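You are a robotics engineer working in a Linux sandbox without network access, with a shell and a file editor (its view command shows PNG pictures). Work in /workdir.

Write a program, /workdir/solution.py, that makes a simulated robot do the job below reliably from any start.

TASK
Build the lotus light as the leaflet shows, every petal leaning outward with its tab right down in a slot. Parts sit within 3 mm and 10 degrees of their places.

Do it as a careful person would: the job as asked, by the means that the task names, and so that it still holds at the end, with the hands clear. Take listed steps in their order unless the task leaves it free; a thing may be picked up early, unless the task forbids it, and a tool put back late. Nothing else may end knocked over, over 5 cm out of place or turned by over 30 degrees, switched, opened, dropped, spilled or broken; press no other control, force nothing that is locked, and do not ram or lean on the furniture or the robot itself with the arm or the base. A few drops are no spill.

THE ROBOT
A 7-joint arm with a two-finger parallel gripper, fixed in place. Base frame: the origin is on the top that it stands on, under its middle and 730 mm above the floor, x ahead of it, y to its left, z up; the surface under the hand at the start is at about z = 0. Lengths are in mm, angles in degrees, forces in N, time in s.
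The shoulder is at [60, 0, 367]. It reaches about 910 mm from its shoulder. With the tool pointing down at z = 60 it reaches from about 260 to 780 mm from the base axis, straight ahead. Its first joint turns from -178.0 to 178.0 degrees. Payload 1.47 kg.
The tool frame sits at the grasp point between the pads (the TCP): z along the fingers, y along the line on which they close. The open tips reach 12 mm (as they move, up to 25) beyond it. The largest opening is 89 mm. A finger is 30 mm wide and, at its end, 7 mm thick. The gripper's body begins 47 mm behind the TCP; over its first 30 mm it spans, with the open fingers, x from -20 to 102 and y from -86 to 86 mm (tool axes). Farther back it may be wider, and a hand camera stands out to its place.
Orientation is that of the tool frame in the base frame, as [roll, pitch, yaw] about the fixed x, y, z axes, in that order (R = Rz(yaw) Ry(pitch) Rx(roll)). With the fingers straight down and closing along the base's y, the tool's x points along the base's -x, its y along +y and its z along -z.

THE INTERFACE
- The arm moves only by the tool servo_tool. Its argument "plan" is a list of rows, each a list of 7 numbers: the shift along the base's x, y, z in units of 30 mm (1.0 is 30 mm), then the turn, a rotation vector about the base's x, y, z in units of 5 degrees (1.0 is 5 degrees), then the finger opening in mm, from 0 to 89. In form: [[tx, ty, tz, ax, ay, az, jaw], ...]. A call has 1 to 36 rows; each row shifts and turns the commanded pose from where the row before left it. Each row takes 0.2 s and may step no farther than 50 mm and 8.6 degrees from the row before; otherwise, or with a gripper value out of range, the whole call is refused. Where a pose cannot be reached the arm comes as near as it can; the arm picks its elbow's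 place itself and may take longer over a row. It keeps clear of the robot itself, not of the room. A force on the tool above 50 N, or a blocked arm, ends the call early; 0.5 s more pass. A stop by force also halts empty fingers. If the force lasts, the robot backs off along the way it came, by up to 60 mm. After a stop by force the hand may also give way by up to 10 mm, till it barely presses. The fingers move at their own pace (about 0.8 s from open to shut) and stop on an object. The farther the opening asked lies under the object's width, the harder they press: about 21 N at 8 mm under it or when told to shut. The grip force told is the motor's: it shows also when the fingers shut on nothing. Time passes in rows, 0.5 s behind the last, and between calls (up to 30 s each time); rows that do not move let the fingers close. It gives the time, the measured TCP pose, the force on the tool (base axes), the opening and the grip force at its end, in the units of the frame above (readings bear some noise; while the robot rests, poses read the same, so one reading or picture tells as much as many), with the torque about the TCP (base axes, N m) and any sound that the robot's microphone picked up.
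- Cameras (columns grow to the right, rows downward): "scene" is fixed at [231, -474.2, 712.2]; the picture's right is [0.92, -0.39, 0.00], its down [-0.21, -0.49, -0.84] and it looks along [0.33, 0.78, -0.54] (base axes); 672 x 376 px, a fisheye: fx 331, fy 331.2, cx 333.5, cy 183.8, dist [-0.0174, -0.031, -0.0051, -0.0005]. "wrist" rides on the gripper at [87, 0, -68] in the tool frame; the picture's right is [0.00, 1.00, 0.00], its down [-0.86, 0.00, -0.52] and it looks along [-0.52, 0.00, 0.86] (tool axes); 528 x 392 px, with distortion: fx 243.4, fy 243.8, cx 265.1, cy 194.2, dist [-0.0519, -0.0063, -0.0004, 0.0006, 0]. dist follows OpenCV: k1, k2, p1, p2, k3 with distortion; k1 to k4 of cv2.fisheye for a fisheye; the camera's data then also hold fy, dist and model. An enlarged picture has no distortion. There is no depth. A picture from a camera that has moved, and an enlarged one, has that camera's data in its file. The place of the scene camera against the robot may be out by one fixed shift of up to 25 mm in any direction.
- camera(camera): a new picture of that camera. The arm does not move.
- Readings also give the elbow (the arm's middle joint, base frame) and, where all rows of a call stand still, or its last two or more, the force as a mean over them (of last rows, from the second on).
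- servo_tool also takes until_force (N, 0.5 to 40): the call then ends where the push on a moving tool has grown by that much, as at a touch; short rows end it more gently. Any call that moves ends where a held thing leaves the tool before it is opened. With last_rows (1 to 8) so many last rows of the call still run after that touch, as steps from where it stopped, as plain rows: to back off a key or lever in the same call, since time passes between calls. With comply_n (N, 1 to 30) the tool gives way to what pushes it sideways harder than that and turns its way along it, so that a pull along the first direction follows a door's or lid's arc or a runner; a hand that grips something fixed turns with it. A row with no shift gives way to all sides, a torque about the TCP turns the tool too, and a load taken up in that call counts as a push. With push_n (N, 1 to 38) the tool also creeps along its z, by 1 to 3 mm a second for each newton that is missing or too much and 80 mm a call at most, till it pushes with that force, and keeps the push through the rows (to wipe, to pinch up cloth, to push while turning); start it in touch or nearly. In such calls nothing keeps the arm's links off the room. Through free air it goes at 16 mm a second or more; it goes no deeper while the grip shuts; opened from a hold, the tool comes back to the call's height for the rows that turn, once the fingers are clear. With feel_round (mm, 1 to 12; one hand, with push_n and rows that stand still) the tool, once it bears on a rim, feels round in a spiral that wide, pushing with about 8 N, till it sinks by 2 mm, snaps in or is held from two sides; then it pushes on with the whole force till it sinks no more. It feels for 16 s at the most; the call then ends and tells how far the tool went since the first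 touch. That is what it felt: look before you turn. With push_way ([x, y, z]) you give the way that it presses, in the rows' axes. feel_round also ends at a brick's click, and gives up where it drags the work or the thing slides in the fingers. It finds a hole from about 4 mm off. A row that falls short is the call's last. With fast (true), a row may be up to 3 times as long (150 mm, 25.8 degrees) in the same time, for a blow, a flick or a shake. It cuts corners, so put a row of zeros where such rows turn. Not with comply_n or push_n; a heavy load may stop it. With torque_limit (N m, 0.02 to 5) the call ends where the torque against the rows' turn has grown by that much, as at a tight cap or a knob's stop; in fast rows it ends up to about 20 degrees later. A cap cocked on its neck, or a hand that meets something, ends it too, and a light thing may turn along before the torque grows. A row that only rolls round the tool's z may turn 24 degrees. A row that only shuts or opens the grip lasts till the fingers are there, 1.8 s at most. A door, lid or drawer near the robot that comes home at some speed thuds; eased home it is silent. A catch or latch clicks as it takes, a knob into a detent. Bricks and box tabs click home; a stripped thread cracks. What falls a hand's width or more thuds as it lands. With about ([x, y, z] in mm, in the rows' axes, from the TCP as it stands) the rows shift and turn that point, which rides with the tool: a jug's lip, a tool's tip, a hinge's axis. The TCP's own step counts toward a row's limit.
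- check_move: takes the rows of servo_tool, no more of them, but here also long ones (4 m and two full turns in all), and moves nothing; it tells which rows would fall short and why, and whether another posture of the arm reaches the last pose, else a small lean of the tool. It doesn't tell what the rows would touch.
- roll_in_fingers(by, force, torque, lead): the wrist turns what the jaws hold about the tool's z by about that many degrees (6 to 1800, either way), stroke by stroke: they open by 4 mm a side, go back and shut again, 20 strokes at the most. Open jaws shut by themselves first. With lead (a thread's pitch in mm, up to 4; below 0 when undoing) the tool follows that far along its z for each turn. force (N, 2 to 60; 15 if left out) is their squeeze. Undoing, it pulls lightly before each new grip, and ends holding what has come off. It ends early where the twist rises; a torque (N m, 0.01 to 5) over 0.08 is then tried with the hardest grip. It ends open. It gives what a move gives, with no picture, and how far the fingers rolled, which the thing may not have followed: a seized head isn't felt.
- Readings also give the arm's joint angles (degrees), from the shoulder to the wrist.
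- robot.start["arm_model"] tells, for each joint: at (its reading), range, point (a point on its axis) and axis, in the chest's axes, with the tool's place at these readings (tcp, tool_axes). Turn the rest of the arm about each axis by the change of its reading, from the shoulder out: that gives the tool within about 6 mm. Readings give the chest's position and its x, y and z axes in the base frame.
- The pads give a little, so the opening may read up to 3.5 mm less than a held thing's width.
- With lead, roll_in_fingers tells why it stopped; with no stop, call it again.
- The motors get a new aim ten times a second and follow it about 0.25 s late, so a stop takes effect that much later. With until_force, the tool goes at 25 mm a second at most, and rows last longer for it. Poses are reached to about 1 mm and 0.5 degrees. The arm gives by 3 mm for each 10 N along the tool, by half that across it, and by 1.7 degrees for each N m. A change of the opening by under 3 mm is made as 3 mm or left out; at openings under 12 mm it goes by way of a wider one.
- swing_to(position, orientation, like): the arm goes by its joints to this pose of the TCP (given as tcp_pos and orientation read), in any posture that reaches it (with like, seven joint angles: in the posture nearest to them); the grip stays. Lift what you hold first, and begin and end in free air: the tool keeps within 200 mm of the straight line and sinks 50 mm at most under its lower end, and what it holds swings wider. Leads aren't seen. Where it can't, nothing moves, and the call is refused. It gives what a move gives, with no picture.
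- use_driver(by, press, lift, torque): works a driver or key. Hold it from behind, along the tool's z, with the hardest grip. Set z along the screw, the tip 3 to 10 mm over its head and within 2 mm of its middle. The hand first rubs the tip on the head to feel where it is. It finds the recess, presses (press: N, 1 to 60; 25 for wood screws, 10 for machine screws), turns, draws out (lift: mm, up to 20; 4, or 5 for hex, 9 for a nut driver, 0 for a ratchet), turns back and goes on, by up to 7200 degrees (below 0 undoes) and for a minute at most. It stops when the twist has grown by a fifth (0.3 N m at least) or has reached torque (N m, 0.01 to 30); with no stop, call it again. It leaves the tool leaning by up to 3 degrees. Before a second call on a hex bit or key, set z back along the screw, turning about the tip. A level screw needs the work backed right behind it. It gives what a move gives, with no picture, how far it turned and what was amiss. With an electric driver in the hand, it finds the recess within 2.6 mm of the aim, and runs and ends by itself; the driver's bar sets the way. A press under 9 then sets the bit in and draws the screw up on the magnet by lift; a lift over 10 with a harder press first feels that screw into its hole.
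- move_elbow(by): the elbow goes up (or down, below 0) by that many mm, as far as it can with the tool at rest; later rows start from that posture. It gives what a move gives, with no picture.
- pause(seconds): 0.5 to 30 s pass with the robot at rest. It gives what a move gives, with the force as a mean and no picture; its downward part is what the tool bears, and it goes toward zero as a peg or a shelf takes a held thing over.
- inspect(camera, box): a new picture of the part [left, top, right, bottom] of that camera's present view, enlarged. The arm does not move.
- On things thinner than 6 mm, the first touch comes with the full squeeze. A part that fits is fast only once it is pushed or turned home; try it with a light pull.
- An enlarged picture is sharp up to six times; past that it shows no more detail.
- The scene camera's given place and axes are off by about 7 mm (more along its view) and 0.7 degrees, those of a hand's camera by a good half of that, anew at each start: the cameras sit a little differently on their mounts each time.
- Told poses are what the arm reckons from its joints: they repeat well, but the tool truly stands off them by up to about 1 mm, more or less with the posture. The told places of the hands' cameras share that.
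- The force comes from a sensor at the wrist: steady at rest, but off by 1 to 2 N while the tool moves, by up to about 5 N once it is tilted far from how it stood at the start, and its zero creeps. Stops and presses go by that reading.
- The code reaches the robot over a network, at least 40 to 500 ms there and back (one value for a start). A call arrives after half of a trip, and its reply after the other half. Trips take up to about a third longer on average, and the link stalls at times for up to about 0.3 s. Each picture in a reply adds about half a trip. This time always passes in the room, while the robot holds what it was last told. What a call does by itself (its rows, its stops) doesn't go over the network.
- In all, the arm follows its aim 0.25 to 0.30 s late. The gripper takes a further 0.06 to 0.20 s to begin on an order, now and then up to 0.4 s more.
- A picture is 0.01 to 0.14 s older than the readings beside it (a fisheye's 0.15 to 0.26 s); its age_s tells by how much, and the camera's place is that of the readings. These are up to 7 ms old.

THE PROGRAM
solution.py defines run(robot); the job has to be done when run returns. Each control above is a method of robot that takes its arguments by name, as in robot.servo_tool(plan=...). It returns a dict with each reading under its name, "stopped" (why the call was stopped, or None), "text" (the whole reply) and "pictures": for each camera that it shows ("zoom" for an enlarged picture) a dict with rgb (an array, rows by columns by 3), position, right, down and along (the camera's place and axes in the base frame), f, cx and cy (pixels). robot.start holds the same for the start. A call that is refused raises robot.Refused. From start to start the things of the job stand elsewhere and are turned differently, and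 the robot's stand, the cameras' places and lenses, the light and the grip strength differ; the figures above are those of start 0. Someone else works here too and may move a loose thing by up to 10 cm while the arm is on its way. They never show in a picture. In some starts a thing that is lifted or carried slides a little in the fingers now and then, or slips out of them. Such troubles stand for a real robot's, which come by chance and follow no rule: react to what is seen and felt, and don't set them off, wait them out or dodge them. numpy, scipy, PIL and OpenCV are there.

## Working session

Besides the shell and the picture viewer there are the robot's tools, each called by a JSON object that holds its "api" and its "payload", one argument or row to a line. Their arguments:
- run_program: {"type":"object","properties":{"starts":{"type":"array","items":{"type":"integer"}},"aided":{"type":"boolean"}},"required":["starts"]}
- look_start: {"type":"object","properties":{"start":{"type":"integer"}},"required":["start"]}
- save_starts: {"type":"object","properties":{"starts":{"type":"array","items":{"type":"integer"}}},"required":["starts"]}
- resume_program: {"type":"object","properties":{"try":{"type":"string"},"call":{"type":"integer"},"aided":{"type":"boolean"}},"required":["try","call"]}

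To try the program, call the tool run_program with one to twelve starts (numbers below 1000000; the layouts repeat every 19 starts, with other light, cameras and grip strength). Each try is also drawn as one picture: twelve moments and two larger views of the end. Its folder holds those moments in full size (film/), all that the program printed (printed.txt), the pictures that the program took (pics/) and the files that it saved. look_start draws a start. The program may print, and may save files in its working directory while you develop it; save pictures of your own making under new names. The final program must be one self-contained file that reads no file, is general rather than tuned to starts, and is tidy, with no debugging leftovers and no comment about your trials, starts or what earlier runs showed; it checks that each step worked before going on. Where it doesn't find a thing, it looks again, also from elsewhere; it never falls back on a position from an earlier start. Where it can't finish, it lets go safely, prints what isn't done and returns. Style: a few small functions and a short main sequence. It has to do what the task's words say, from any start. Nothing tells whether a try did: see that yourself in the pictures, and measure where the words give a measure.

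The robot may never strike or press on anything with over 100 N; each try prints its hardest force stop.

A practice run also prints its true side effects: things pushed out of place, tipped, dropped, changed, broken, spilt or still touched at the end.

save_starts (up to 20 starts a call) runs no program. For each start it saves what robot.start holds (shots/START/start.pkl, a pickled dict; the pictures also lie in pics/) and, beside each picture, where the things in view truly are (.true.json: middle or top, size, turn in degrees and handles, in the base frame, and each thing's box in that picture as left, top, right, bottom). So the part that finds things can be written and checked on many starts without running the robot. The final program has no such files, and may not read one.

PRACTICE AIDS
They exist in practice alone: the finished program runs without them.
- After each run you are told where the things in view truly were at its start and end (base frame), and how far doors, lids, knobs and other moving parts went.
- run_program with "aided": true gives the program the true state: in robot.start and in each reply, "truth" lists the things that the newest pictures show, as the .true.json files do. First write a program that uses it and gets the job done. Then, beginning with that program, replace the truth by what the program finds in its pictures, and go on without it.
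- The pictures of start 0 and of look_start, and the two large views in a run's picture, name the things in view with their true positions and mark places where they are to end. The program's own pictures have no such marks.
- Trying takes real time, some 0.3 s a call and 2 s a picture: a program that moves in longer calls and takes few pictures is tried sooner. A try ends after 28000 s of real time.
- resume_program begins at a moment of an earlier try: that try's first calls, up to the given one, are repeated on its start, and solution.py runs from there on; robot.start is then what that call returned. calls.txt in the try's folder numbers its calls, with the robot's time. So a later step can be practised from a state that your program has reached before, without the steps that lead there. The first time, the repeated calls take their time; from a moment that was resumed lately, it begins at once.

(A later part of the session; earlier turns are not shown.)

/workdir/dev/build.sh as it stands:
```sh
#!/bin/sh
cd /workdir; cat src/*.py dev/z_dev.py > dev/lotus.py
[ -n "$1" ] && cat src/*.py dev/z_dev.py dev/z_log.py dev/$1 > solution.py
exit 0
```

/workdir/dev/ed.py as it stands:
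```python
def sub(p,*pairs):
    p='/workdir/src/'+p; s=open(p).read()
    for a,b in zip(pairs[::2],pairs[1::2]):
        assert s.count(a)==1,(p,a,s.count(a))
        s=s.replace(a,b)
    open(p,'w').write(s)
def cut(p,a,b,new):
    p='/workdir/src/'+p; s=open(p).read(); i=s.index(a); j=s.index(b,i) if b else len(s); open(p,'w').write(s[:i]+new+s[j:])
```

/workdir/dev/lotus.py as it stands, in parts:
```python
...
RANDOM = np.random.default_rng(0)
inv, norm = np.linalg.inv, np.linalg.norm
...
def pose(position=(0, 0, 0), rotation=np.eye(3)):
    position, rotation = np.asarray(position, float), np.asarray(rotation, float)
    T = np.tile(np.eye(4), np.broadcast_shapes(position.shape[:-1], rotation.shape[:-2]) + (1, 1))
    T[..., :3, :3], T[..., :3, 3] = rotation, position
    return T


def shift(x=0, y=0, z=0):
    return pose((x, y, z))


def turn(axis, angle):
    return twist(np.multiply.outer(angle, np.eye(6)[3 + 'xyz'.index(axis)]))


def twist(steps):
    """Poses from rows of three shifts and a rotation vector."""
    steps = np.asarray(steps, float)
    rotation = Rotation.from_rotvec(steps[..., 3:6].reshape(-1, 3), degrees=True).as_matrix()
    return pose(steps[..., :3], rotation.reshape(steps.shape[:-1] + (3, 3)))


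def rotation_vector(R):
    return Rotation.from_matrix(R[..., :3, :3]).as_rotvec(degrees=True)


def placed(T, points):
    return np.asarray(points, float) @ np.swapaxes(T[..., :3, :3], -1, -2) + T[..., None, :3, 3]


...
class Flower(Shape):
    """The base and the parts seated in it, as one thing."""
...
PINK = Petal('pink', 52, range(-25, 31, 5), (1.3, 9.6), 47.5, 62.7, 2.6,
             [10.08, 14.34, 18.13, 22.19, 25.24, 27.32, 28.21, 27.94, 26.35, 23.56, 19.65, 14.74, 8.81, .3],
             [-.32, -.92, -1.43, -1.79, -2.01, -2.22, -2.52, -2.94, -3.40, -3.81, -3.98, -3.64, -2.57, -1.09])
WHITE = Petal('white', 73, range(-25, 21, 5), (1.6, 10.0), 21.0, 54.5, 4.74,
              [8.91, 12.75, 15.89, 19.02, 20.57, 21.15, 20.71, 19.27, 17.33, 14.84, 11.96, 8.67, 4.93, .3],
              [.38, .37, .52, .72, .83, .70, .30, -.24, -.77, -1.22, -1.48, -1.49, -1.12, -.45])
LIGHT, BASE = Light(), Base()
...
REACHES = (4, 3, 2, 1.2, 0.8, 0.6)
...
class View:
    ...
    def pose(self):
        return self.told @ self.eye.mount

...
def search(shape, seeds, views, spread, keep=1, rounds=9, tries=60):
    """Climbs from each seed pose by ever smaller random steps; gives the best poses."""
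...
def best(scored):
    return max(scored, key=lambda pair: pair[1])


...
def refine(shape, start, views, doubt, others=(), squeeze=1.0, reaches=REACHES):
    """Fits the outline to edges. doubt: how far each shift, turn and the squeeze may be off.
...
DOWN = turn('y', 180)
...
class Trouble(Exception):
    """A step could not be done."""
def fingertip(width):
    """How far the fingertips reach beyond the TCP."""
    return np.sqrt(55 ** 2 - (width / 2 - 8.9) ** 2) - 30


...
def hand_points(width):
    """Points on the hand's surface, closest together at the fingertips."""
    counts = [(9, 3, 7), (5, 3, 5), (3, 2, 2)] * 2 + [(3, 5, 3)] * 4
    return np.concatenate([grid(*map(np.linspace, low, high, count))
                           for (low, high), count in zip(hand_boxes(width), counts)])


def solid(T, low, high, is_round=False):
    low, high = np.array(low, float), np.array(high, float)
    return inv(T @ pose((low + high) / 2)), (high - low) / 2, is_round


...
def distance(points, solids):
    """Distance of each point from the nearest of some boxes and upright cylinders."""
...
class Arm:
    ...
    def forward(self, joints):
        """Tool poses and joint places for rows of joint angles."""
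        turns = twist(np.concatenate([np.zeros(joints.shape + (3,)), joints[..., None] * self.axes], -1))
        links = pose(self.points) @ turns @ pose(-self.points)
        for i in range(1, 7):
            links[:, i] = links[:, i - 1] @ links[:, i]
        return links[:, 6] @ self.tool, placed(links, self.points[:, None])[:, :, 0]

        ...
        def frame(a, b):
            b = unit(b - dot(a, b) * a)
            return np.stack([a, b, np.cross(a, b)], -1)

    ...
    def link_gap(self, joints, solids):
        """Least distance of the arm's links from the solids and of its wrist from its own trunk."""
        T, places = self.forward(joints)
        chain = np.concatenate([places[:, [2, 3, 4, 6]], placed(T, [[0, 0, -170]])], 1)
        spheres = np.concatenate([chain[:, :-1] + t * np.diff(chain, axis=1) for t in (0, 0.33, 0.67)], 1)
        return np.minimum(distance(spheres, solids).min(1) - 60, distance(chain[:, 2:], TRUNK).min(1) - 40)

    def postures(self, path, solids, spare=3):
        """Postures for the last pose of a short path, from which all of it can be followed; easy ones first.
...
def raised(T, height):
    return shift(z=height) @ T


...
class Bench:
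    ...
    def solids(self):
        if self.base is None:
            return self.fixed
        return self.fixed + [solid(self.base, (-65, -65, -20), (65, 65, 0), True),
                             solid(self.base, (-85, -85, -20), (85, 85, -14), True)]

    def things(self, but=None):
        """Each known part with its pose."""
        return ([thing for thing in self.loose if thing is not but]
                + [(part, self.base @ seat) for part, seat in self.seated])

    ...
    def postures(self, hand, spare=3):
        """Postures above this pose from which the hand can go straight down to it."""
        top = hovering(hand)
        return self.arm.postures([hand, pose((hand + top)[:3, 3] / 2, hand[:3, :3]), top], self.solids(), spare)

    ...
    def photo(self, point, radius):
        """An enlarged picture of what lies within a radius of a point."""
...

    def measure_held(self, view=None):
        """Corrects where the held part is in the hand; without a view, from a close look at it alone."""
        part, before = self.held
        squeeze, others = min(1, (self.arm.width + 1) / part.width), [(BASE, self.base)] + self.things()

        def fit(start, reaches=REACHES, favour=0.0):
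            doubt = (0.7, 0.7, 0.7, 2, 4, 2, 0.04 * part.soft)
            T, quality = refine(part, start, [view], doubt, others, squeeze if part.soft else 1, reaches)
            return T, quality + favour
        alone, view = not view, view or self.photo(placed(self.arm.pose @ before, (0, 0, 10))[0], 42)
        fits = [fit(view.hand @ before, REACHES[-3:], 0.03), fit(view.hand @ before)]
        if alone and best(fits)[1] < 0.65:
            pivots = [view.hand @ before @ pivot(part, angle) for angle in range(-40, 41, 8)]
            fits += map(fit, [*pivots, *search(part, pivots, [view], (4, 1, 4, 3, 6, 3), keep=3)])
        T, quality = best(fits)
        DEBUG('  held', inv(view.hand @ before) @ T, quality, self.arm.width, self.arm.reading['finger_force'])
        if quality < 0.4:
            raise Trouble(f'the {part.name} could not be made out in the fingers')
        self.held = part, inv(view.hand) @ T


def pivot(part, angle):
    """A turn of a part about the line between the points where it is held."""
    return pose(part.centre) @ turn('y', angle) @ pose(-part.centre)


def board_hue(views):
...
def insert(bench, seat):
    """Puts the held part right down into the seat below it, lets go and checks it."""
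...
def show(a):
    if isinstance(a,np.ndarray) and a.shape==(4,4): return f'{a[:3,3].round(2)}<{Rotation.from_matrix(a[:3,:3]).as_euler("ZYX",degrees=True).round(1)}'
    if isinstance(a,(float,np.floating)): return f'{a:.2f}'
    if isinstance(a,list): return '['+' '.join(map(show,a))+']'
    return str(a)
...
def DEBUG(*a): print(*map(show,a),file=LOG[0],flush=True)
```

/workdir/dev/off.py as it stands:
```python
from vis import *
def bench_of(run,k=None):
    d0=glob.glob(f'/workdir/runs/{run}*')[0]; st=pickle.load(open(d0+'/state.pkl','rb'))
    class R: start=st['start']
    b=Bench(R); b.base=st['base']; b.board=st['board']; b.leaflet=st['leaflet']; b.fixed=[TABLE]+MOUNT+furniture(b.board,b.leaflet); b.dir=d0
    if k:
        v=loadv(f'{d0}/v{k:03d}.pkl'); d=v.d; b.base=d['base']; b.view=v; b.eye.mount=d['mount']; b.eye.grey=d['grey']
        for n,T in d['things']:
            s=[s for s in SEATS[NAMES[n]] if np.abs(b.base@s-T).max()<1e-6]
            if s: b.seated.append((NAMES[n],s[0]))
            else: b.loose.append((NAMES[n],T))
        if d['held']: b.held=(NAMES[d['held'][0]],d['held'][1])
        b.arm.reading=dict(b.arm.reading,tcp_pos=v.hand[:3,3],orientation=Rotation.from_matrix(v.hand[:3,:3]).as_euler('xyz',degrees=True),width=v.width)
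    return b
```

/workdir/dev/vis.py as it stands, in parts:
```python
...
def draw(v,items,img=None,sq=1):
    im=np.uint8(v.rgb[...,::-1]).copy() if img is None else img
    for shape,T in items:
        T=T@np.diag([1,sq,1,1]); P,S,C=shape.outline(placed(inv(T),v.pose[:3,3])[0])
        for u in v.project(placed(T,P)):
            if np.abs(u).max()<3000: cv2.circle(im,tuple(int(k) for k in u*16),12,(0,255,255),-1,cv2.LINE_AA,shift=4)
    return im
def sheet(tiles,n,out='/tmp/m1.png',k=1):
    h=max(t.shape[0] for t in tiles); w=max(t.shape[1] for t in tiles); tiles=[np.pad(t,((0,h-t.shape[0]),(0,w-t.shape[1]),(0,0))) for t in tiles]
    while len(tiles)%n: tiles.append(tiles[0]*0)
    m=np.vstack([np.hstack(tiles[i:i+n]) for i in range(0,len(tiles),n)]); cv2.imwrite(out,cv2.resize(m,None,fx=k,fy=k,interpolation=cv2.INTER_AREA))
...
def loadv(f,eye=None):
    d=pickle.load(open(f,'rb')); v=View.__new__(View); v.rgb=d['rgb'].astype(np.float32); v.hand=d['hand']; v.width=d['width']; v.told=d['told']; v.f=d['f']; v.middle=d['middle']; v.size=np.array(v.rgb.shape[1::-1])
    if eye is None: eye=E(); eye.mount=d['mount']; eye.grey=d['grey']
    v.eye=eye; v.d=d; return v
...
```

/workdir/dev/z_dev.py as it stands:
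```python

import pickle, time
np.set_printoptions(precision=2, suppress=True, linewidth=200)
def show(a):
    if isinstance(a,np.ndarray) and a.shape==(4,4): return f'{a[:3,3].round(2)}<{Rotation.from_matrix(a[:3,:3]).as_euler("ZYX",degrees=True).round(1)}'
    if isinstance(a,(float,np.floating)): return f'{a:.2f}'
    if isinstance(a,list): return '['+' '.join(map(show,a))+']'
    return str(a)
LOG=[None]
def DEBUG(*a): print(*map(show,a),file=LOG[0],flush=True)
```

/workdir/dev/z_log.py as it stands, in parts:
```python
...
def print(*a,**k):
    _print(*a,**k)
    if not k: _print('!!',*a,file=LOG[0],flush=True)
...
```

```bash
cd /workdir/dev; cat > t24.py <<'EOF'
from off import *
import lotus; lotus.DEBUG=lambda *a:None
SET={PINK:shift(.45,0,.2)@turn('y',1.8),WHITE:shift(.25,0,.6)@turn('y',.6),LIGHT:shift()}
for run,k in (('030_start5',135),('030_start8',132),('030_start8',174),('030_start7',0),('030_start11',0),('030_start10',0),('030_start6',0),('029_start1',0),('029_start3',0)):
    d=glob.glob(f'/workdir/runs/{run}')[0]; k=k or len(glob.glob(d+'/v*.pkl'))-2
    b=bench_of(run,k); 
    for reg in (0,1):
        views=[loadv(f'{d}/v{k+i:03d}.pkl') for i in range(3)]
        S=[(p,s@SET[p]) for p,s in b.seated]; fl=Flower(S); base=b.base; out=[]
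        if reg:
            for v in views:
                T,q=refine(fl,base,[v],(2,2,2,.3,.3,1)); out.append(show(inv(base)@T)+f' {q:.2f}'); v.clear; v.told=base@inv(T)@v.told
        else: base,q=refine(fl,base,views,(2,2,.01,0,0,1))
        R=[]
        for p,s in S:
            home=base@s; others=[(BASE,base)]+[(k2,base@s2) for k2,s2 in S if s2 is not s]
            T,q=best(refine(p,raised(home,h),views,(.7,.7,2,2,3,2),others) for h in (0,5)); o=inv(home)@T; R.append([norm(o[:3,3]),o[2,3],norm(rotation_vector(o)),q])
        R=np.array(R); print(run,k,reg,'z',R[:,1].round(1),'max',R[:,0].max().round(1),R[:,2].max().round(1),'q',R[:,3].min().round(2),R[:,3].mean().round(2))
        if reg and run=='030_start5': print(out)
EOF
python t24.py
```

```text
030_start5 135 0 z [-0.7 -1.  -0.8  0.5  0.8  0.4 -0.6  0.4 -0.4  0.8  0.7] max 1.3 2.0 q 0.57 0.65
030_start5 135 1 z [ 0.1  0.   0.3  0.1 -0.   0.2 -0.1  0.2  0.3  0.2  0.3] max 0.5 1.6 q 0.81 0.91
['[-1.42  0.01  0.68]<[-0.1 -0.2 -0. ] 0.81', '[-2.26  0.71  1.39]<[-0.2  0.1  0. ] 0.80', '[-1.33  2.28 -0.92]<[-0.1  0.2  0. ] 0.80']
030_start8 132 0 z [0.7 0.8 0.6 0.4 0.4 0.4 0.9 2.4 0.5 0.  0.3] max 2.4 1.3 q 0.68 0.79
030_start8 132 1 z [-0.   0.1  0.2  0.   0.2  0.   0.1  0.  -0.2 -0.  -0. ] max 0.5 1.2 q 0.78 0.9
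030_start8 174 0 z [-0.3  0.  -0.  -0.4 -0.2  0.3  0.2 -0.6 -0.3 -0.3  0.4] max 0.7 1.5 q 0.69 0.81
030_start8 174 1 z [ 0.   0.1  0.2  0.1  0.1  0.1  0.2  0.   0.1 -0.2  0.3] max 0.6 1.4 q 0.8 0.9
030_start7 126 0 z [-0.8 -0.7 -0.5 -0.5 -0.2 -0.7 -0.3 -0.1 -0.8 -0.6 -0.6] max 1.3 1.6 q 0.77 0.83
030_start7 126 1 z [ 0.1 -0.   0.1  0.2 -0.3  0.1  0.3  0.6 -0.1  0.4  0.3] max 0.7 1.5 q 0.8 0.89
030_start11 125 0 z [-0.5 -0.3 -0.3 -0.4 -0.3 -0.8 -0.2 -0.5  0.  -0.5 -0.5] max 0.9 1.4 q 0.78 0.89
030_start11 125 1 z [ 0.2  0.   0.1 -0.   0.1 -0.3  0.3  0.1  0.2  0.2  0.1] max 0.4 1.6 q 0.8 0.9
030_start10 155 0 z [0.2 0.5 0.3 0.3 0.1 0.5 0.1 0.3 0.4 0.3 0.3] max 0.8 1.9 q 0.75 0.86
030_start10 155 1 z [ 0.1  0.2  0.2  0.2  0.   0.4 -0.1  0.1  0.4  0.3  0.4] max 0.8 1.9 q 0.82 0.89
030_start6 144 0 z [0.2 0.2 0.3 0.2 0.3 0.  0.4 0.2 0.4 0.1 0.5] max 0.5 2.0 q 0.72 0.84
030_start6 144 1 z [ 0.1  0.1  0.3 -0.   0.1  0.1  0.  -0.2  0.4 -0.   0.1] max 0.5 1.9 q 0.79 0.89
029_start1 132 0 z [0.5 0.2 0.5 0.5 0.4 0.4 0.3 0.5 0.7 0.6 0.9] max 0.9 1.7 q 0.77 0.88
029_start1 132 1 z [ 0.1 -0.   0.2  0.1  0.1  0.1  0.   0.2  0.3  0.3  0.3] max 0.4 1.7 q 0.8 0.91
029_start3 152 0 z [-0.7 -0.5 -0.9 -0.5 -1.3 -0.7 -0.9 -0.6 -0.8 -0.6 -0.9] max 1.4 1.0 q 0.72 0.86
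029_start3 152 1 z [ 0.1  0.1  0.1  0.  -0.   0.1 -0.1 -0.1  0.1 -0.   0.1] max 0.5 0.9 q 0.76 0.9
```

```bash
cd /workdir; cat dev/v.py; python dev/v.py 030_start6 66-69 ro 4
```

```text
from vis import *
run=sys.argv[1]; ids=[]
for a in sys.argv[2].split(','):
    a=a.split('-'); ids+=range(int(a[0]),int(a[-1])+1)
mode=sys.argv[3] if len(sys.argv)>3 else 'o'; tiles=[]; d0=glob.glob(f'/workdir/runs/{run}*')[0]
for i in ids:
    v=loadv(f'{d0}/v{i:03d}.pkl'); d=v.d
    try: n=pickle.load(open(f'{d0}/v{i+1:03d}.pkl','rb'))
    except Exception: n=d
    if 'r' in mode: tiles.append(label(bgr(v),i))
    if 'o' in mode:
        items=[(NAMES[k],T) for k,T in d['things']]+([(BASE,n['base'])] if n['base'] is not None else [])
        im=draw(v,items); h=n['held'] or d['held']
        if h and d['held']: im=draw(v,[(NAMES[h[0]],v.hand@h[1])],im,min(1,(v.width+1)/NAMES[h[0]].width))
        tiles.append(label(im,i))
    if 'c' in mode: tiles.append(cmap(v))
    if 'f' in mode: tiles.append(np.uint8(255*np.dstack([v.colours['cream'],v.colours['flame'],v.colours['flame']])))
n=int(sys.argv[4]) if len(sys.argv)>4 else 3
sheet(tiles,n,k=min(1,3.3/n))
```

View /tmp/m1.png

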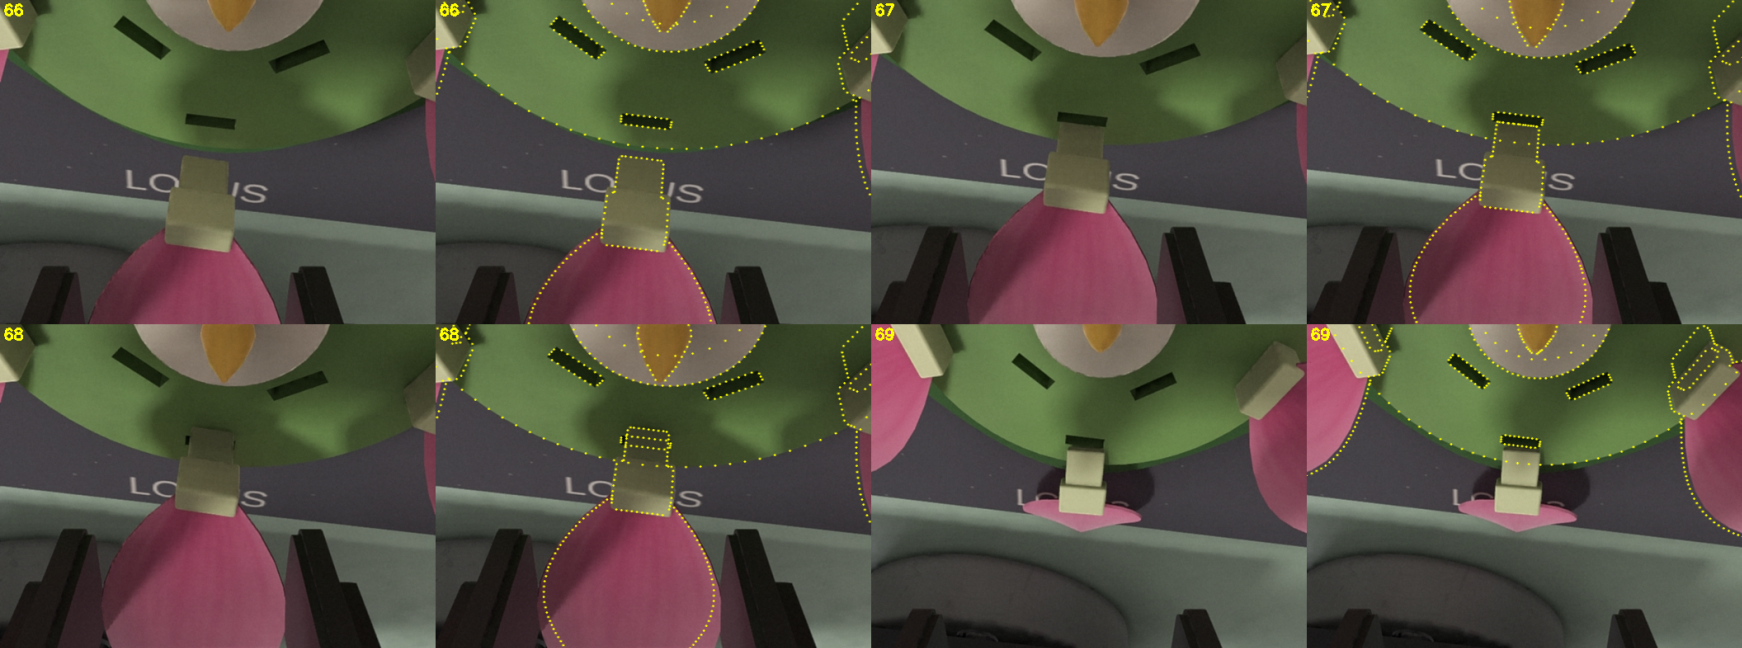

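```bash
cd /workdir; grep -n "" runs/030_start6/log.txt | sed -n 238,257p | cut -c1-170; cd dev; cat > t25.py <<'EOF'
from off import *
import lotus; lotus.DEBUG=lambda *a:None
run=sys.argv[1]; tiles=[]
for k in map(int,sys.argv[2:]):
    b=bench_of(run,k); v=b.view; part,H=b.held; sq=min(1,(v.width+1)/part.width); others=[(BASE,b.base)]+b.things()
    print(k,show(H),'centre',placed(H,part.centre))
    for doubt in ((.7,.7,.7,2,4,2,.04),(3,3,3,5,8,5,.04),(3,3,3,5,8,5,.1)):
        T=v.hand@H
        for it in range(2):
            T,q=refine(part,T,[v],doubt,others,sq); print('  ',doubt,show(inv(v.hand@H)@T),round(q,2),'centre',placed(inv(v.hand)@T,part.centre))
    for s in (sq+.04,sq+.08,1):
        T,q=refine(part,v.hand@H,[v],(.7,.7,.7,2,4,2,.04),others,s); print('  sq',round(s,2),show(inv(v.hand@H)@T),round(q,2))
    tiles.append(draw(v,[(part,v.hand@H)],None,sq))
sheet(tiles,3)
EOF
python t25.py 030_start6 64 67
```

```text
238:  sits pink petal [ 0.39 -0.32  0.57]<[-0.1  2.6  0.1] 0.84
239:PICK pink petal [-119.82  346.92   17.57]<[144.8  52.2  -3.1] hold 0 [-8.5  0.  15.5]<[ 0. 15.  0.] lean 37.25 15.26
240:  reach True [ 81.  32.  17. 116. 138. -66. -20.]
241:photo 61 291.10 [172.5 315.8 190.5]<[ -33.7  -37.2 -177.8]
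242:  seen [1.29 0.45 0.39]<[1.1 0.7 1. ] 0.84
243:photo 62 292.60 [172.3 316.3  75.8]<[ -32.7  -38.2 -179.5]
244:  seen [ 1.49 -0.29  0.26]<[1.4 0.7 1.2] 0.85
245:  move 297.90 short by [0.67 4.5  2.59]  []
246:  closed 48.90 5.90 [0.40 7.10 3.70]
247:  move 302.00 short by [-0.5  -1.7  -1.25]  []
248:  load 0.02
249:  grip 46.42 47.60 1.80
250:photo 63 305.90 [172.3 316.7 189.8]<[-32.6 -37.8 180. ]
251:  held [ 6.32 -0.43 -6.69]<[-4.1  8.1  3.8] 0.56 47.60 1.80
252:SWING False [ 36.   5.   7. 139.  67.  -2. -18.] [ 80.  34.  19. 114. 138. -68. -21.] [ 80.  34.  19. 114. 138. -68. -21.] None
253:SWING False [ 36.   5.   7. 139.  67.  -2. -18.] [ 57.  20.  14. 126. 102. -36. -20.] [ 57.  20.  14. 126. 102. -36. -20.] None
254:  reach True [ -8. -23.  -6. 163.  -5.  64. -15.]
255:  grip 46.42 47.60 2.70
256:photo 64 313.10 [239.6 -51.7 190.1]<[   6.3   22.7 -174.7]
257:  held [-0.27  0.04  0.07]<[-0.1  0.1  0.1] 0.60 47.60 2.70
64 [16.39  3.88 46.06]<[-176.   -23.1 -176.6] centre [[-15.23   0.12  31.  ]]
   (0.7, 0.7, 0.7, 2, 4, 2, 0.04) [-0.27  0.04  0.07]<[-0.1  0.1  0.1] 0.57 centre [[-15.04   0.1   30.9 ]]
   (0.7, 0.7, 0.7, 2, 4, 2, 0.04) [-0.35  0.04  0.11]<[-0.1  0.   0.1] 0.56 centre [[-14.96   0.1   30.78]]
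   (3, 3, 3, 5, 8, 5, 0.04) [-1.35  0.03  0.75]<[-0.3 -1.  -0. ] 0.58 centre [[-14.     0.07  29.22]]
   (3, 3, 3, 5, 8, 5, 0.04) [-5.41 -0.03  3.36]<[-0.8 -5.3 -0.2] 0.71 centre [[-10.    -0.06  22.91]]
   (3, 3, 3, 5, 8, 5, 0.1) [-1.24  0.04  0.69]<[-0.3 -0.9 -0. ] 0.58 centre [[-14.11   0.06  29.38]]
   (3, 3, 3, 5, 8, 5, 0.1) [-5.31 -0.03  3.3 ]<[-0.9 -5.3 -0.3] 0.71 centre [[-10.09  -0.08  23.05]]
  sq 0.9 [-0.24  0.04  0.06]<[-0.1  0.1  0. ] 0.57
  sq 0.94 [-0.22  0.05  0.05]<[-0.2  0.1  0. ] 0.57
  sq 1 [-0.18  0.05  0.04]<[-0.2  0.2 -0. ] 0.56
67 [16.68  3.92 45.76]<[-175.7  -23.2 -176.8] centre [[-14.93   0.03  30.73]]
   (0.7, 0.7, 0.7, 2, 4, 2, 0.04) [-0.26  0.05  0.16]<[0.1 0.2 0.2] 0.74 centre [[-14.8    0.03  30.57]]
   (0.7, 0.7, 0.7, 2, 4, 2, 0.04) [-0.37  0.04  0.23]<[0.1 0.  0.2] 0.73 centre [[-14.69   0.03  30.4 ]]
   (3, 3, 3, 5, 8, 5, 0.04) [-1.55  0.02  0.98]<[-0.  -1.3  0.1] 0.75 centre [[-13.53   0.01  28.5 ]]
   (3, 3, 3, 5, 8, 5, 0.04) [-3.19 -0.02  2.02]<[-0.2 -3.1  0.1] 0.76 centre [[-11.93  -0.07  25.95]]
   (3, 3, 3, 5, 8, 5, 0.1) [-1.36  0.03  0.88]<[-0.1 -1.   0.1] 0.75 centre [[-13.75   0.01  28.84]]
   (3, 3, 3, 5, 8, 5, 0.1) [-2.81 -0.01  1.78]<[-0.2 -2.7  0.1] 0.76 centre [[-12.29  -0.05  26.52]]
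  sq 0.9 [-0.24  0.05  0.16]<[0.  0.2 0.2] 0.73
  sq 0.94 [-0.23  0.05  0.16]<[0.  0.2 0.1] 0.73
  sq 1 [-0.22  0.06  0.18]<[-0.   0.3  0.1] 0.72
```

```bash
cd /workdir/dev; cat > t26.py <<'EOF'
from off import *
import lotus; lotus.DEBUG=lambda *a:None
run=sys.argv[1]; tiles=[]
for k in map(int,sys.argv[2:]):
    b=bench_of(run,k); v=b.view; part,H=b.held; sq=min(1,(v.width+1)/part.width); others=[(BASE,b.base)]+b.things()
    print(k,show(H),'centre',placed(H,part.centre),'tip',fingertip(v.width))
    R=[]
    for i in range(40):
        T=v.hand@H@pose(part.centre)@twist(RANDOM.normal(size=6)*[2,.3,2,4,8,4]*(i>0))@pose(-part.centre)
        T,q=refine(part,T,[v],(.7,.7,.7,2,4,2,.04),others,sq); R.append((q,T))
    R.sort(key=lambda r:-r[0])
    for q,T in R[:6]: print('  ',show(inv(v.hand@H)@T),round(q,2),'centre',placed(inv(v.hand)@T,part.centre))
    tiles+=[draw(v,[(part,v.hand@H)],None,sq),draw(v,[(part,R[0][1])],None,sq)]
sheet(tiles,2)
EOF
python t26.py 030_start6 63
```

```text
63 [20.77  4.19 37.95]<[ 179.6  -15.  -179.2] centre [[-8.6   4.03 18.5 ]] tip 22.94327152717331
   [ 9.34 -0.2  -9.07]<[  0.2 -16.6   2.1] 0.48 centre [[-8.5   2.98 22.13]]
   [-0.37 -0.25 -1.52]<[-1.  -1.8  4.2] 0.44 centre [[-7.18  1.47 19.05]]
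   [ 0.13 -0.39 -1.95]<[-1.6 -2.3  3.1] 0.44 centre [[-7.38  1.55 19.34]]
   [ 6.38 -0.21 -7.15]<[  0.8 -15.1   1.9] 0.42 centre [[-6.86  3.15 20.11]]
   [-0.99 -0.8  -1.12]<[ 2.4 -2.3  2.8] 0.4 centre [[-6.58  2.86 18.21]]
   [-0.77 -0.71 -0.98]<[ 1.2 -1.8  3.1] 0.4 centre [[-7.    2.36 18.41]]
```

View /tmp/m1.png

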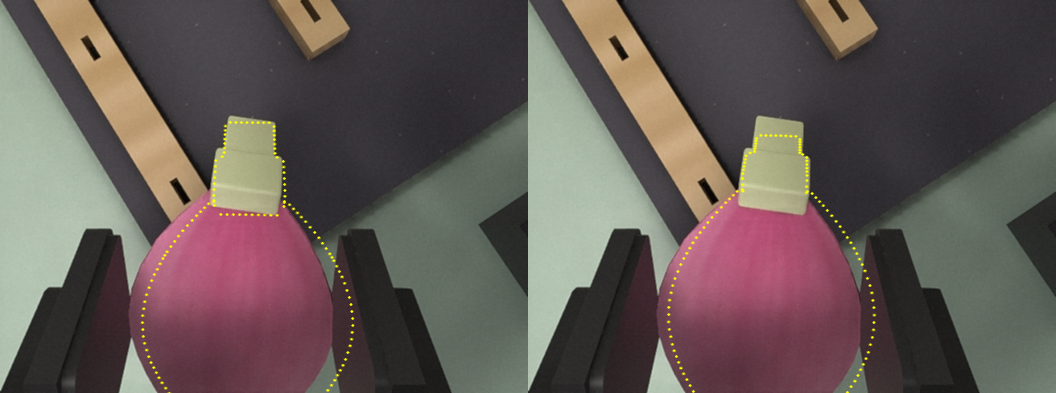

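```bash
cd /workdir/dev; cat > /tmp/e1.py <<'EOF'
import sys; sys.path.insert(0,'/workdir/dev')
from ed import *
cut('e_job.py','    def measure_held(','def pivot(','''    def measure_held(self, view=None):
        """Corrects where the held part is in the hand; without a view, from a close look at it alone."""
        (part, before), hand = self.held, self.arm.pose
        squeeze, others = min(1, (self.arm.width + 1) / part.width), [(BASE, self.base)] + self.things()

        def fit(start, reaches=REACHES, favour=0.0):
            doubt = (0.7, 0.7, 0.7, 2, 4, 2, 0.04 * part.soft)
            T, quality = refine(part, start, [view], doubt, others, squeeze if part.soft else 1, reaches)
            x, y, z = placed(inv(hand) @ T, part.centre)[0]
            return T, (quality + favour) * (abs(x) < 20 and abs(y) < 2.5 and z < fingertip(self.arm.width) + 2)

        alone, view = not view, view or self.photo(placed(hand @ before, (0, 0, 10))[0], 42)
        fits = [fit(hand @ before, REACHES[-3:], 0.03), fit(hand @ before)]
        if alone and best(fits)[1] < 0.75:
            pivots = [hand @ before @ pivot(part, angle) for angle in range(-48, 49, 8)]
            fits += map(fit, [*pivots, *search(part, pivots, [view], (4, 0.3, 4, 3, 6, 3), keep=4)])
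            for T, _ in sorted(fits, key=lambda pair: -pair[1])[:4]:
                fits.append(fit(fit(T)[0]))
        T, quality = best(fits)
        DEBUG('  held', inv(hand @ before) @ T, quality, self.arm.width, self.arm.reading['finger_force'])
        if quality < 0.5:
            raise Trouble(f'the {part.name} could not be made out in the fingers')
        self.held = part, inv(hand) @ T


''')
EOF
python /tmp/e1.py; ./build.sh; cat > t27.py <<'EOF'
from off import *
import lotus,re; Q=[0]
def dbg(*a):
    if a[0]=='  held': Q[0]=a[2]
lotus.DEBUG=dbg
cases=[]
for d in sorted(glob.glob('/workdir/runs/030_start*')):
    L=open(d+'/log.txt').read().split('\n')
    for i,l in enumerate(L[:-2]):
        if l.startswith('photo') and L[i+1].startswith('  held') and L[i+2].startswith('place') and 'True 0' in L[i+2] and float(L[i+1].split()[-3])>.8: cases.append((d.split('/')[-1],int(l.split()[1])))
rng=np.random.default_rng(int(sys.argv[1])); sc=float(sys.argv[2]); bad=0; n=0; t0=time.process_time()
for run,k in cases:
    b=bench_of(run,k); part,H=b.held; v=b.view; b.photo=lambda *a:v
    b.measure_held(); H=b.held[1]; q0=Q[0]
    e=rng.normal(size=6)*[4,0,4,3,15,3]*sc
    if part is LIGHT: e*=[1,1,.5,0,.5,1]
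    b.held=part,H@pose(part.centre)@twist(e)@pose(-part.centre)
    try: b.measure_held(); o=inv(H)@b.held[1]; err=norm(placed(o,(0,0,-part.tab))[0]-(0,0,-part.tab))
    except Trouble: err=-1; o=np.eye(4)
    n+=1
    if err>1.2 or err<0: bad+=1; print(run,k,part.name,e.round(0),show(o),round(err,1),round(q0,2),round(Q[0],2))
print(bad,n,(time.process_time()-t0)/n)
EOF
python t27.py 0 1
```

```text
030_start10 37 pink petal [ 5.  0. -3. -4. -9.  0.] [ 1.74  0.11 -3.26]<[-0.2  1.4 -0.2] 3.5 0.81 0.7
030_start10 55 pink petal [-9. -0. -5. -2. -8. -1.] [ 4.57  0.27 -7.81]<[ 0.1  4.4 -0. ] 8.5 0.9 0.63
030_start10 105 white petal [ 4.  0. -3. -3. -7.  1.] [ 2.    0.11 -2.78]<[-0.1  1.7 -0.2] 3.2 0.88 0.8
030_start10 148 white petal [ 5.  0.  1. -1. 22.  6.] [ 1.83  0.05 -1.32]<[ 0.   2.1 -0.1] 1.9 0.85 0.74
030_start11 28 pink petal [ 7.  0.  1. -4. -0.  2.] [0. 0. 0.]<[0. 0. 0.] -1 0.87 0.22
030_start11 37 pink petal [ -5.   0.   2.   2. -18.  -2.] [-1.39  0.03  2.2 ]<[-0.1 -1.4 -0.1] 2.4 0.87 0.81
030_start11 46 pink petal [-2. -0.  7. -1.  5. -1.] [-2.78  0.02  4.58]<[-0.1 -1.5 -0.1] 5.2 0.9 0.81
030_start11 55 pink petal [ 6.  0.  3. -7.  1.  2.] [ 4.87 -1.19 -9.12]<[-6.1  1.3 -8.9] 10.5 0.88 0.6
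030_start11 69 pink petal [  4.  -0.   7.  -4. -10.   3.] [0. 0. 0.]<[0. 0. 0.] -1 0.88 0.26
030_start11 90 white petal [ -5.   0.   2.   4. -11.   5.] [-1.51  0.01  1.94]<[ 0.3 -1.6  0.1] 2.2 0.89 0.76
030_start11 108 white petal [ 1. -0. -5. -4.  8.  3.] [ 1.94 -0.01 -2.59]<[0.4 1.6 0.1] 3.0 0.84 0.83
030_start5 28 pink petal [-9.  0. -2.  0. -1.  1.] [0. 0. 0.]<[0. 0. 0.] -1 0.93 0.47
030_start5 37 pink petal [ 3. -0.  6.  2. 13.  3.] [-1.18 -0.12  2.47]<[-0.4 -0.3 -0.3] 2.7 0.83 0.77
030_start5 62 pink petal [ -6.   0.  -2.  -3. -16.   1.] [0. 0. 0.]<[0. 0. 0.] -1 0.83 0.47
030_start5 83 white petal [-9.  0.  1.  1.  6.  1.] [-3.49  0.03  3.36]<[ 1.2 -6.   0.3] 4.0 0.89 0.55
030_start5 92 white petal [  1.  -0.  -8.  -0. -12.   3.] [ 2.36  0.03 -3.27]<[0.3 2.6 0.1] 3.7 0.9 0.76
030_start5 119 white petal [ 1. -0. -5. -7.  8. -1.] [ 1.89 -0.01 -2.69]<[-0.6  1.8 -0.3] 3.0 0.86 0.81
030_start5 129 white petal [-2. -0.  7. -0.  1. -4.] [-2.73  0.02  2.4 ]<[-0.3 -2.5 -0.3] 3.2 0.88 0.79
030_start5 141 pink petal [ 7.  0.  4.  0. 14.  1.] [ 4.11  0.18 -7.16]<[-0.7  3.6 -0.6] 7.8 0.82 0.64
030_start5 155 pink petal [  2.  -0.  -6.   3. -29.  -1.] [ 2.16  0.13 -3.79]<[-0.3  1.7 -0.3] 4.2 0.82 0.74
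030_start5 160 pink petal [-1. -0.  2. -1. -7.  2.] [-0.84 -0.05  1.41]<[ 0.1 -0.9  0.1] 1.5 0.82 0.81
030_start5 207 pink petal [  4.  -0.  -1.   5. -19.  -2.] [ 0.82 -0.01 -1.7 ]<[-0.  1. -0.] 1.8 0.91 0.87
030_start6 37 pink petal [ 1.  0. -3.  2. -3.  2.] [ 0.99 -0.04 -1.62]<[0.2 0.8 0.2] 1.8 0.88 0.83
030_start6 46 pink petal [-0. -0. -3.  9. -1. -6.] [0. 0. 0.]<[0. 0. 0.] -1 0.89 0.46
030_start6 111 white petal [ -5.  -0.  -7.  -3. -47.  -3.] [0. 0. 0.]<[0. 0. 0.] -1 0.87 0.33
030_start6 129 white petal [ 5. -0.  3. -1. 26.  1.] [0. 0. 0.]<[0. 0. 0.] -1 0.81 0.41
030_start7 28 pink petal [  4.  -0.   3.   3. -10.   0.] [ 2.31  0.07 -3.99]<[-0.1  1.8 -0.2] 4.4 0.81 0.76
030_start7 55 pink petal [ 11.   0.  -3.  -4. -15.  -0.] [0. 0. 0.]<[0. 0. 0.] -1 0.91 0.23
030_start7 64 pink petal [ 0. -0. -5.  4.  7. -1.] [ 1.42 -0.   -1.68]<[0.4 1.4 0.3] 2.0 0.93 0.81
030_start7 76 white petal [ -1.  -0. -12.   0. -16.  -3.] [0. 0. 0.]<[0. 0. 0.] -1 0.83 0.0
030_start7 85 white petal [-3.  0. -5. -4. 10.  2.] [ 0.89  0.02 -1.34]<[-0.2  0.4 -0.3] 1.6 0.81 0.8
030_start7 103 white petal [  5.   0.   2. -11.   4.  -0.] [0. 0. 0.]<[0. 0. 0.] -1 0.84 0.41
030_start8 33 pink petal [  5.  -0.   4.   1. -12.  -1.] [0. 0. 0.]<[0. 0. 0.] -1 0.81 0.42
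030_start8 49 pink petal [ -4.   0.   1.  -2. -17.   1.] [-0.89 -0.09  1.53]<[ 0. -1.  0.] 1.7 0.87 0.86
030_start8 90 white petal [ 6.  0. -1. -4. -3. -0.] [ 2.24  0.25 -3.31]<[-0.2  1.6 -0.2] 3.8 0.83 0.78
030_start8 99 white petal [ 7.  0. -6.  6. -6. -3.] [ 3.67  0.33 -4.85]<[ 0.2  3.4 -0.1] 5.6 0.81 0.74
030_start8 108 white petal [ 6. -0. -1.  1. 13.  3.] [ 1.84  0.2  -2.47]<[0.9 2.  0.2] 2.8 0.86 0.8
030_start8 117 white petal [ -6.   0.   4.  -1. -12.  -3.] [-2.22 -0.18  2.92]<[-1.3 -2.5 -0.3] 3.4 0.83 0.76
030_start8 126 white petal [ 0. -0. -3.  2.  5. -1.] [ 1.16  0.12 -1.33]<[-0.5  1.1 -0.2] 1.6 0.84 0.82
030_start8 138 white petal [ 3.  0. -4. -2. 14.  2.] [ 1.52  0.14 -4.4 ]<[ 0.1  2.  -0.3] 4.5 0.81 0.82
030_start8 146 white petal [  1.   0.  -4.  -4. -13.   0.] [ 1.31  0.16 -3.65]<[-0.3  1.5 -0.3] 3.8 0.83 0.84
41 66 0.41324038065151514
```

```bash
cd /workdir/dev; cat > t28.py <<'EOF'
from off import *
import lotus; lotus.DEBUG=lambda *a:None
def get_cases(pat='030_start*'):
    cases=[]
    for d in sorted(glob.glob('/workdir/runs/'+pat)):
        L=open(d+'/log.txt').read().split('\n')
        for i,l in enumerate(L[:-2]):
            if l.startswith('photo') and L[i+1].startswith('  held') and L[i+2].startswith('place') and 'True 0' in L[i+2] and float(L[i+1].split()[-3])>.75 and 'light' not in L[i+2]: cases.append((d.split('/')[-1],int(l.split()[1]),float(L[i+1].split()[-1])))
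    return cases
if __name__=='__main__':
  B=[(bench_of(r,k),f) for r,k,f in get_cases()]
  for sd,off in ((.04,1),(.001,1),(.001,0),(.001,2)):
    R={}
    for b,f in B:
        part,H=b.held; v=b.view; sq=min(1,(v.width+off)/part.width); others=[(BASE,b.base)]+b.things()
        T=v.hand@H
        for it in range(3): T,q=refine(part,T,[v],(5,1,5,3,6,3,sd),others,sq,REACHES[-4:])
        foot=placed(T,(0,0,-14))[0]; f0=placed(v.hand@H,(0,0,-14))[0]; eye=v.pose[:3,3]
        R.setdefault((part.colour,f>12),[]).append([norm(foot-eye)-norm(f0-eye),rotation_vector(inv(v.hand@H)@T)[1],q])
    for k,r in R.items(): r=np.array(r); print(sd,off,k,len(r),'depth',r[:,0].mean().round(1),r[:,0].std().round(1),'tilt',r[:,1].mean().round(1),r[:,1].std().round(1),'q',r[:,2].mean().round(3))
EOF
python t28.py
```

```text
0.04 1 ('pink', True) 12 depth 0.0 0.3 tilt -0.1 0.2 q 0.785
0.04 1 ('pink', False) 25 depth 0.2 0.8 tilt -0.2 0.4 q 0.842
0.04 1 ('white', False) 34 depth 1.1 1.2 tilt 0.7 0.6 q 0.829
0.001 1 ('pink', True) 12 depth 0.4 0.3 tilt 0.2 0.2 q 0.784
0.001 1 ('pink', False) 25 depth 1.5 0.9 tilt 0.5 0.8 q 0.806
0.001 1 ('white', False) 34 depth 2.4 0.7 tilt 1.7 0.5 q 0.802
0.001 0 ('pink', True) 12 depth -0.4 0.5 tilt -0.4 0.3 q 0.78
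0.001 0 ('pink', False) 25 depth -0.1 0.6 tilt -0.4 0.7 q 0.833
0.001 0 ('white', False) 34 depth 0.4 0.6 tilt 0.2 0.4 q 0.821
0.001 2 ('pink', True) 12 depth 0.4 0.3 tilt 0.3 0.2 q 0.783
0.001 2 ('pink', False) 25 depth 3.5 1.8 tilt 1.0 1.9 q 0.748
0.001 2 ('white', False) 34 depth 4.3 1.0 tilt 3.2 0.7 q 0.738
```

```bash
cd /workdir/dev; cat > /tmp/e1.py <<'EOF'
import sys; sys.path.insert(0,'/workdir/dev')
from ed import *
cut('e_job.py','    def measure_held(','def pivot(','''    def measure_held(self, view=None):
        """Corrects where the held part is in the hand; without a view, from a close look at it alone."""
        (part, before), hand, width = self.held, self.arm.pose, self.arm.width
        squeeze, others = min(1, width / part.width) if part.soft else 1, [(BASE, self.base)] + self.things()

        def fit(start, slid, reaches=REACHES):
            doubt = (5, 1, 5, 4, 8, 4, 0.003) if slid else (0.7, 0.7, 0.7, 2, 4, 2, 0.015)
            T, quality = refine(part, start, [view], doubt, others, squeeze, reaches)
            x, y, z = placed(inv(hand) @ T, part.centre)[0]
            return T, (quality - 0.02 * slid) * (abs(x) < 22 and abs(y) < 2.5 and z < fingertip(width) + 3)

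        alone, view = not view, view or self.photo(placed(hand @ before, (0, 0, 10))[0], 42)
        fits = [fit(hand @ before, False, REACHES[-3:]), fit(hand @ before, False)]
        if alone:
            seeds = [hand @ before @ pivot(part, angle) for angle in range(-48, 49, 8)]
            guesses = [fit(T, True) for T in (*seeds, *search(part, seeds, [view], (5, 0.3, 5, 3, 6, 3), keep=5))]
            fits += [fit(fit(T, True)[0], True) for T, _ in sorted(guesses, key=lambda pair: -pair[1])[:3]]
        T, quality = best(fits)
        DEBUG('  held', inv(hand @ before) @ T, quality, self.arm.width, self.arm.reading['finger_force'])
        if quality < 0.5:
            raise Trouble(f'the {part.name} could not be made out in the fingers')
        self.held = part, inv(hand) @ T


''')
EOF
python /tmp/e1.py; ./build.sh; python t27.py 0 1
```

```text
030_start11 108 white petal [ 1. -0. -5. -4.  8.  3.] [ 1.79 -0.02 -2.44]<[0.4 1.4 0.1] 2.8 0.8 0.84
030_start5 62 pink petal [ -6.   0.  -2.  -3. -16.   1.] [-0.71 -0.01  1.24]<[ 0.  -0.7  0. ] 1.3 0.79 0.76
030_start5 129 white petal [-2. -0.  7. -0.  1. -4.] [ 1.23 -0.01 -1.01]<[0.1 1.5 0. ] 1.3 0.85 0.81
030_start5 160 pink petal [-1. -0.  2. -1. -7.  2.] [-0.79 -0.04  1.38]<[ 0.1 -0.7  0.1] 1.5 0.79 0.78
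030_start8 126 white petal [ 0. -0. -3.  2.  5. -1.] [ 1.03  0.11 -1.2 ]<[-0.5  0.9 -0.2] 1.4 0.81 0.82
5 66 0.9792275415454545
```

```bash
cd /workdir/dev; cat > /tmp/e1.py <<'EOF'
import sys; sys.path.insert(0,'/workdir/dev')
from ed import *
cut('e_job.py','    def measure_held(','def pivot(','''    def measure_held(self, view=None):
        """Corrects where the held part is in the hand; without a view, from scratch by a close look at it.

        A petal narrows to the fingers' opening, so its width in the picture tells how far away it is.
        """
        (part, before), hand, width = self.held, self.arm.pose, self.arm.width
        squeeze, others = min(1, width / part.width) if part.soft else 1, [(BASE, self.base)] + self.things()

        def fit(start, doubt=(5, 1, 5, 4, 8, 4, 0.003), reaches=REACHES):
            T, quality = refine(part, start, [view], doubt, others, squeeze, reaches)
            x, y, z = placed(inv(hand) @ T, part.centre)[0]
            return T, quality * (abs(x) < 22 and abs(y) < 2.5 and z < fingertip(width) + 3)

        if view:
            fits = [fit(hand @ before, (0.7, 0.7, 0.7, 2, 4, 2, 0.015), REACHES[first:]) for first in (0, 3)]
            if best(fits)[1] < 0.7:
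                fits.append(fit(fit(hand @ before)[0]))
        else:
            view = self.photo(placed(hand @ before, (0, 0, 10))[0], 42)
            seeds = [hand @ before @ pivot(part, angle) for angle in range(-48, 49, 8)]
            fits = map(fit, [*seeds, *search(part, seeds, [view], (5, 0.3, 5, 3, 6, 3), keep=5)])
            fits = [fit(fit(T)[0]) for T, _ in sorted(fits, key=lambda pair: -pair[1])[:3]]
        T, quality = best(fits)
        DEBUG('  held', inv(hand @ before) @ T, quality, self.arm.width, self.arm.reading['finger_force'])
        if quality < 0.5:
            raise Trouble(f'the {part.name} could not be made out in the fingers')
        self.held = part, inv(hand) @ T


''')
EOF
python /tmp/e1.py; ./build.sh; python t27.py 0 1 & python t27.py 1 1.6; wait
```

```text
030_start8 81 pink petal [  3.   0. -15.   1. -26.   3.] [0. 0. 0.]<[0. 0. 0.] -1 0.78 0.49
1 66 0.7401007782878788
0 66 0.7455626416212121
```

```bash
cd /workdir/dev; cat > t29.py <<'EOF'
from off import *
b=bench_of('030_start5',100); 
T=b.board@shift(-10,-330.5,22.1)@turn('z',-89.8)@turn('y',2); hold=WHITE.holds[0]
for ang in (0,5,10):
  for side in (-5,0,6):
    g=hold.frame@turn('y',-ang)@DOWN@pose((-side,0,3-fingertip(hold.width)))
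    print(ang,side,show(T@g),[len(b.postures(T@g,s)) for s in (3,7)],[q.round() for q in b.postures(T@g)][:2])
q=b.postures(T@hold.frame@turn('y',-5)@DOWN@pose((-6,0,3-fingertip(hold.width))))
S=b.solids() + [solid(shift(), (-2e3, -2e3, 0), (2e3, 2e3, 95))]
for j in q: print(j.round(),b.arm.link_gap(j[None],S),distance(placed(b.arm.forward(j[None])[0],hand_points(48)),S).min())
EOF
python t29.py; grep -n "" /workdir/runs/030_start10/log.txt | grep -v "detect" | sed -n '/^41[5-9]/p;/^43[6-9]/p;/^45[6-9]/p;/^52[0-2]/p;/^54[0-2]/p' | cut -c1-170
```

```text
0 -5 [ 323.22 -686.72   71.15]<[  90.9   -2.  -180. ] [0, 0] []
0 0 [ 323.3  -691.72   70.98]<[  90.9   -2.  -180. ] [0, 0] []
0 6 [ 323.39 -697.72   70.77]<[  90.9   -2.  -180. ] [0, 0] []
5 -5 [ 323.2  -684.93   70.7 ]<[  90.9    3.  -180. ] [0, 0] []
5 0 [ 323.27 -689.92   70.96]<[  90.9    3.  -180. ] [0, 0] []
5 6 [ 323.36 -695.91   71.28]<[  90.9    3.  -180. ] [0, 0] []
10 -5 [ 323.17 -683.18   70.09]<[  90.9    8.  -180. ] [4, 3] [array([ -70.,   59.,    4.,   53.,   -7.,   62., -156.]), array([ -90.,   69.,   53.,   50.,  -54.,   72., -141.])]
10 0 [ 323.25 -688.13   70.79]<[  90.9    8.  -180. ] [4, 3] [array([ -71.,   60.,    5.,   49.,   -8.,   63., -156.]), array([ -86.,   67.,   44.,   47.,  -46.,   71., -144.])]
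10 6 [ 323.34 -694.07   71.62]<[  90.9    8.  -180. ] [6, 3] [array([ -71.,   63.,    6.,   44.,   -9.,   65., -156.]), array([ -86.,   72.,   52.,   41.,  -54.,   75., -144.])]
415:  base [-0.17 -0.04 -0.04]<[ 0.1  0.  -0. ] 0.94
416:  sits white petal [0.18 0.14 0.48]<[ 0.2  0.2 -0. ] 0.86
417:PICK white petal [  -9.75 -330.4    22.44]<[-89.7   2.1   0.2] hold 0 [ 6.    0.   14.62]<[0. 5. 0.] lean 2.86 30.87
418:!! Looking again: the white petal is out of reach.
419:photo 111 628.10 [ 313.8 -581.6  329. ]<[ 90.7  14.8 180. ]
436:survey [ 314.92 -680.52   25.  ] [[white petal [  -9.98 -329.98   22.4 ]<[-89.9   1.7  -0.5]] [white petal [  80.08 -329.98   22.12]<[-89.    1.8  -0. ]] [white petal
437:PICK white petal [  -9.98 -329.98   22.4 ]<[-89.9   1.7  -0.5] hold 0 [ 6.    0.   14.62]<[0. 5. 0.] lean 3.32 35.30
438:!! Looking again: the white petal is out of reach.
439:photo 114 653.00 [ 312.5 -581.6  329.1]<[ 90.8  14.8 180. ]
456:survey [ 313.71 -680.8    25.  ] [[white petal [ -10.06 -329.85   22.55]<[-89.6   2.   -0.4]] [white petal [  35.31 -229.57   22.19]<[-89.4   2.6  -0.2]] [white petal
457:PICK white petal [  80.11 -330.05   22.14]<[-88.9   1.9   0.2] hold 0 [-5.    0.   19.12]<[ 0. 15.  0.] lean 13.12 39.66
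458:  reach True [ -63.   65.    4.   42.  -11.   61. -150.]
459:photo 117 679.00 [ 404.7 -679.7  190.7]<[ 91.7  13.  179.8]
520:PICK white petal [ -13.82 -330.98   22.55]<[-89.6   2.   -0.4] hold 0 [ 6.    0.   14.62]<[0. 5. 0.] lean 3.03 44.06
521:!! Looking again: the white petal is out of reach.
522:photo 133 783.10 [ 312.5 -582.   328.4]<[ 90.7  14.8 179.9]
540:PICK white petal [  -9.89 -329.68   22.21]<[-89.5   2.3   0.2] hold 0 [ 6.    0.   14.62]<[ 0. 10.  0.] lean 7.67 48.44
541:  reach True [ -70.   62.    1.   46.   -4.   65. -159.]
542:photo 136 809.10 [ 314.4 -694.2  190.2]<[ 90.9   7.6 179.9]
```

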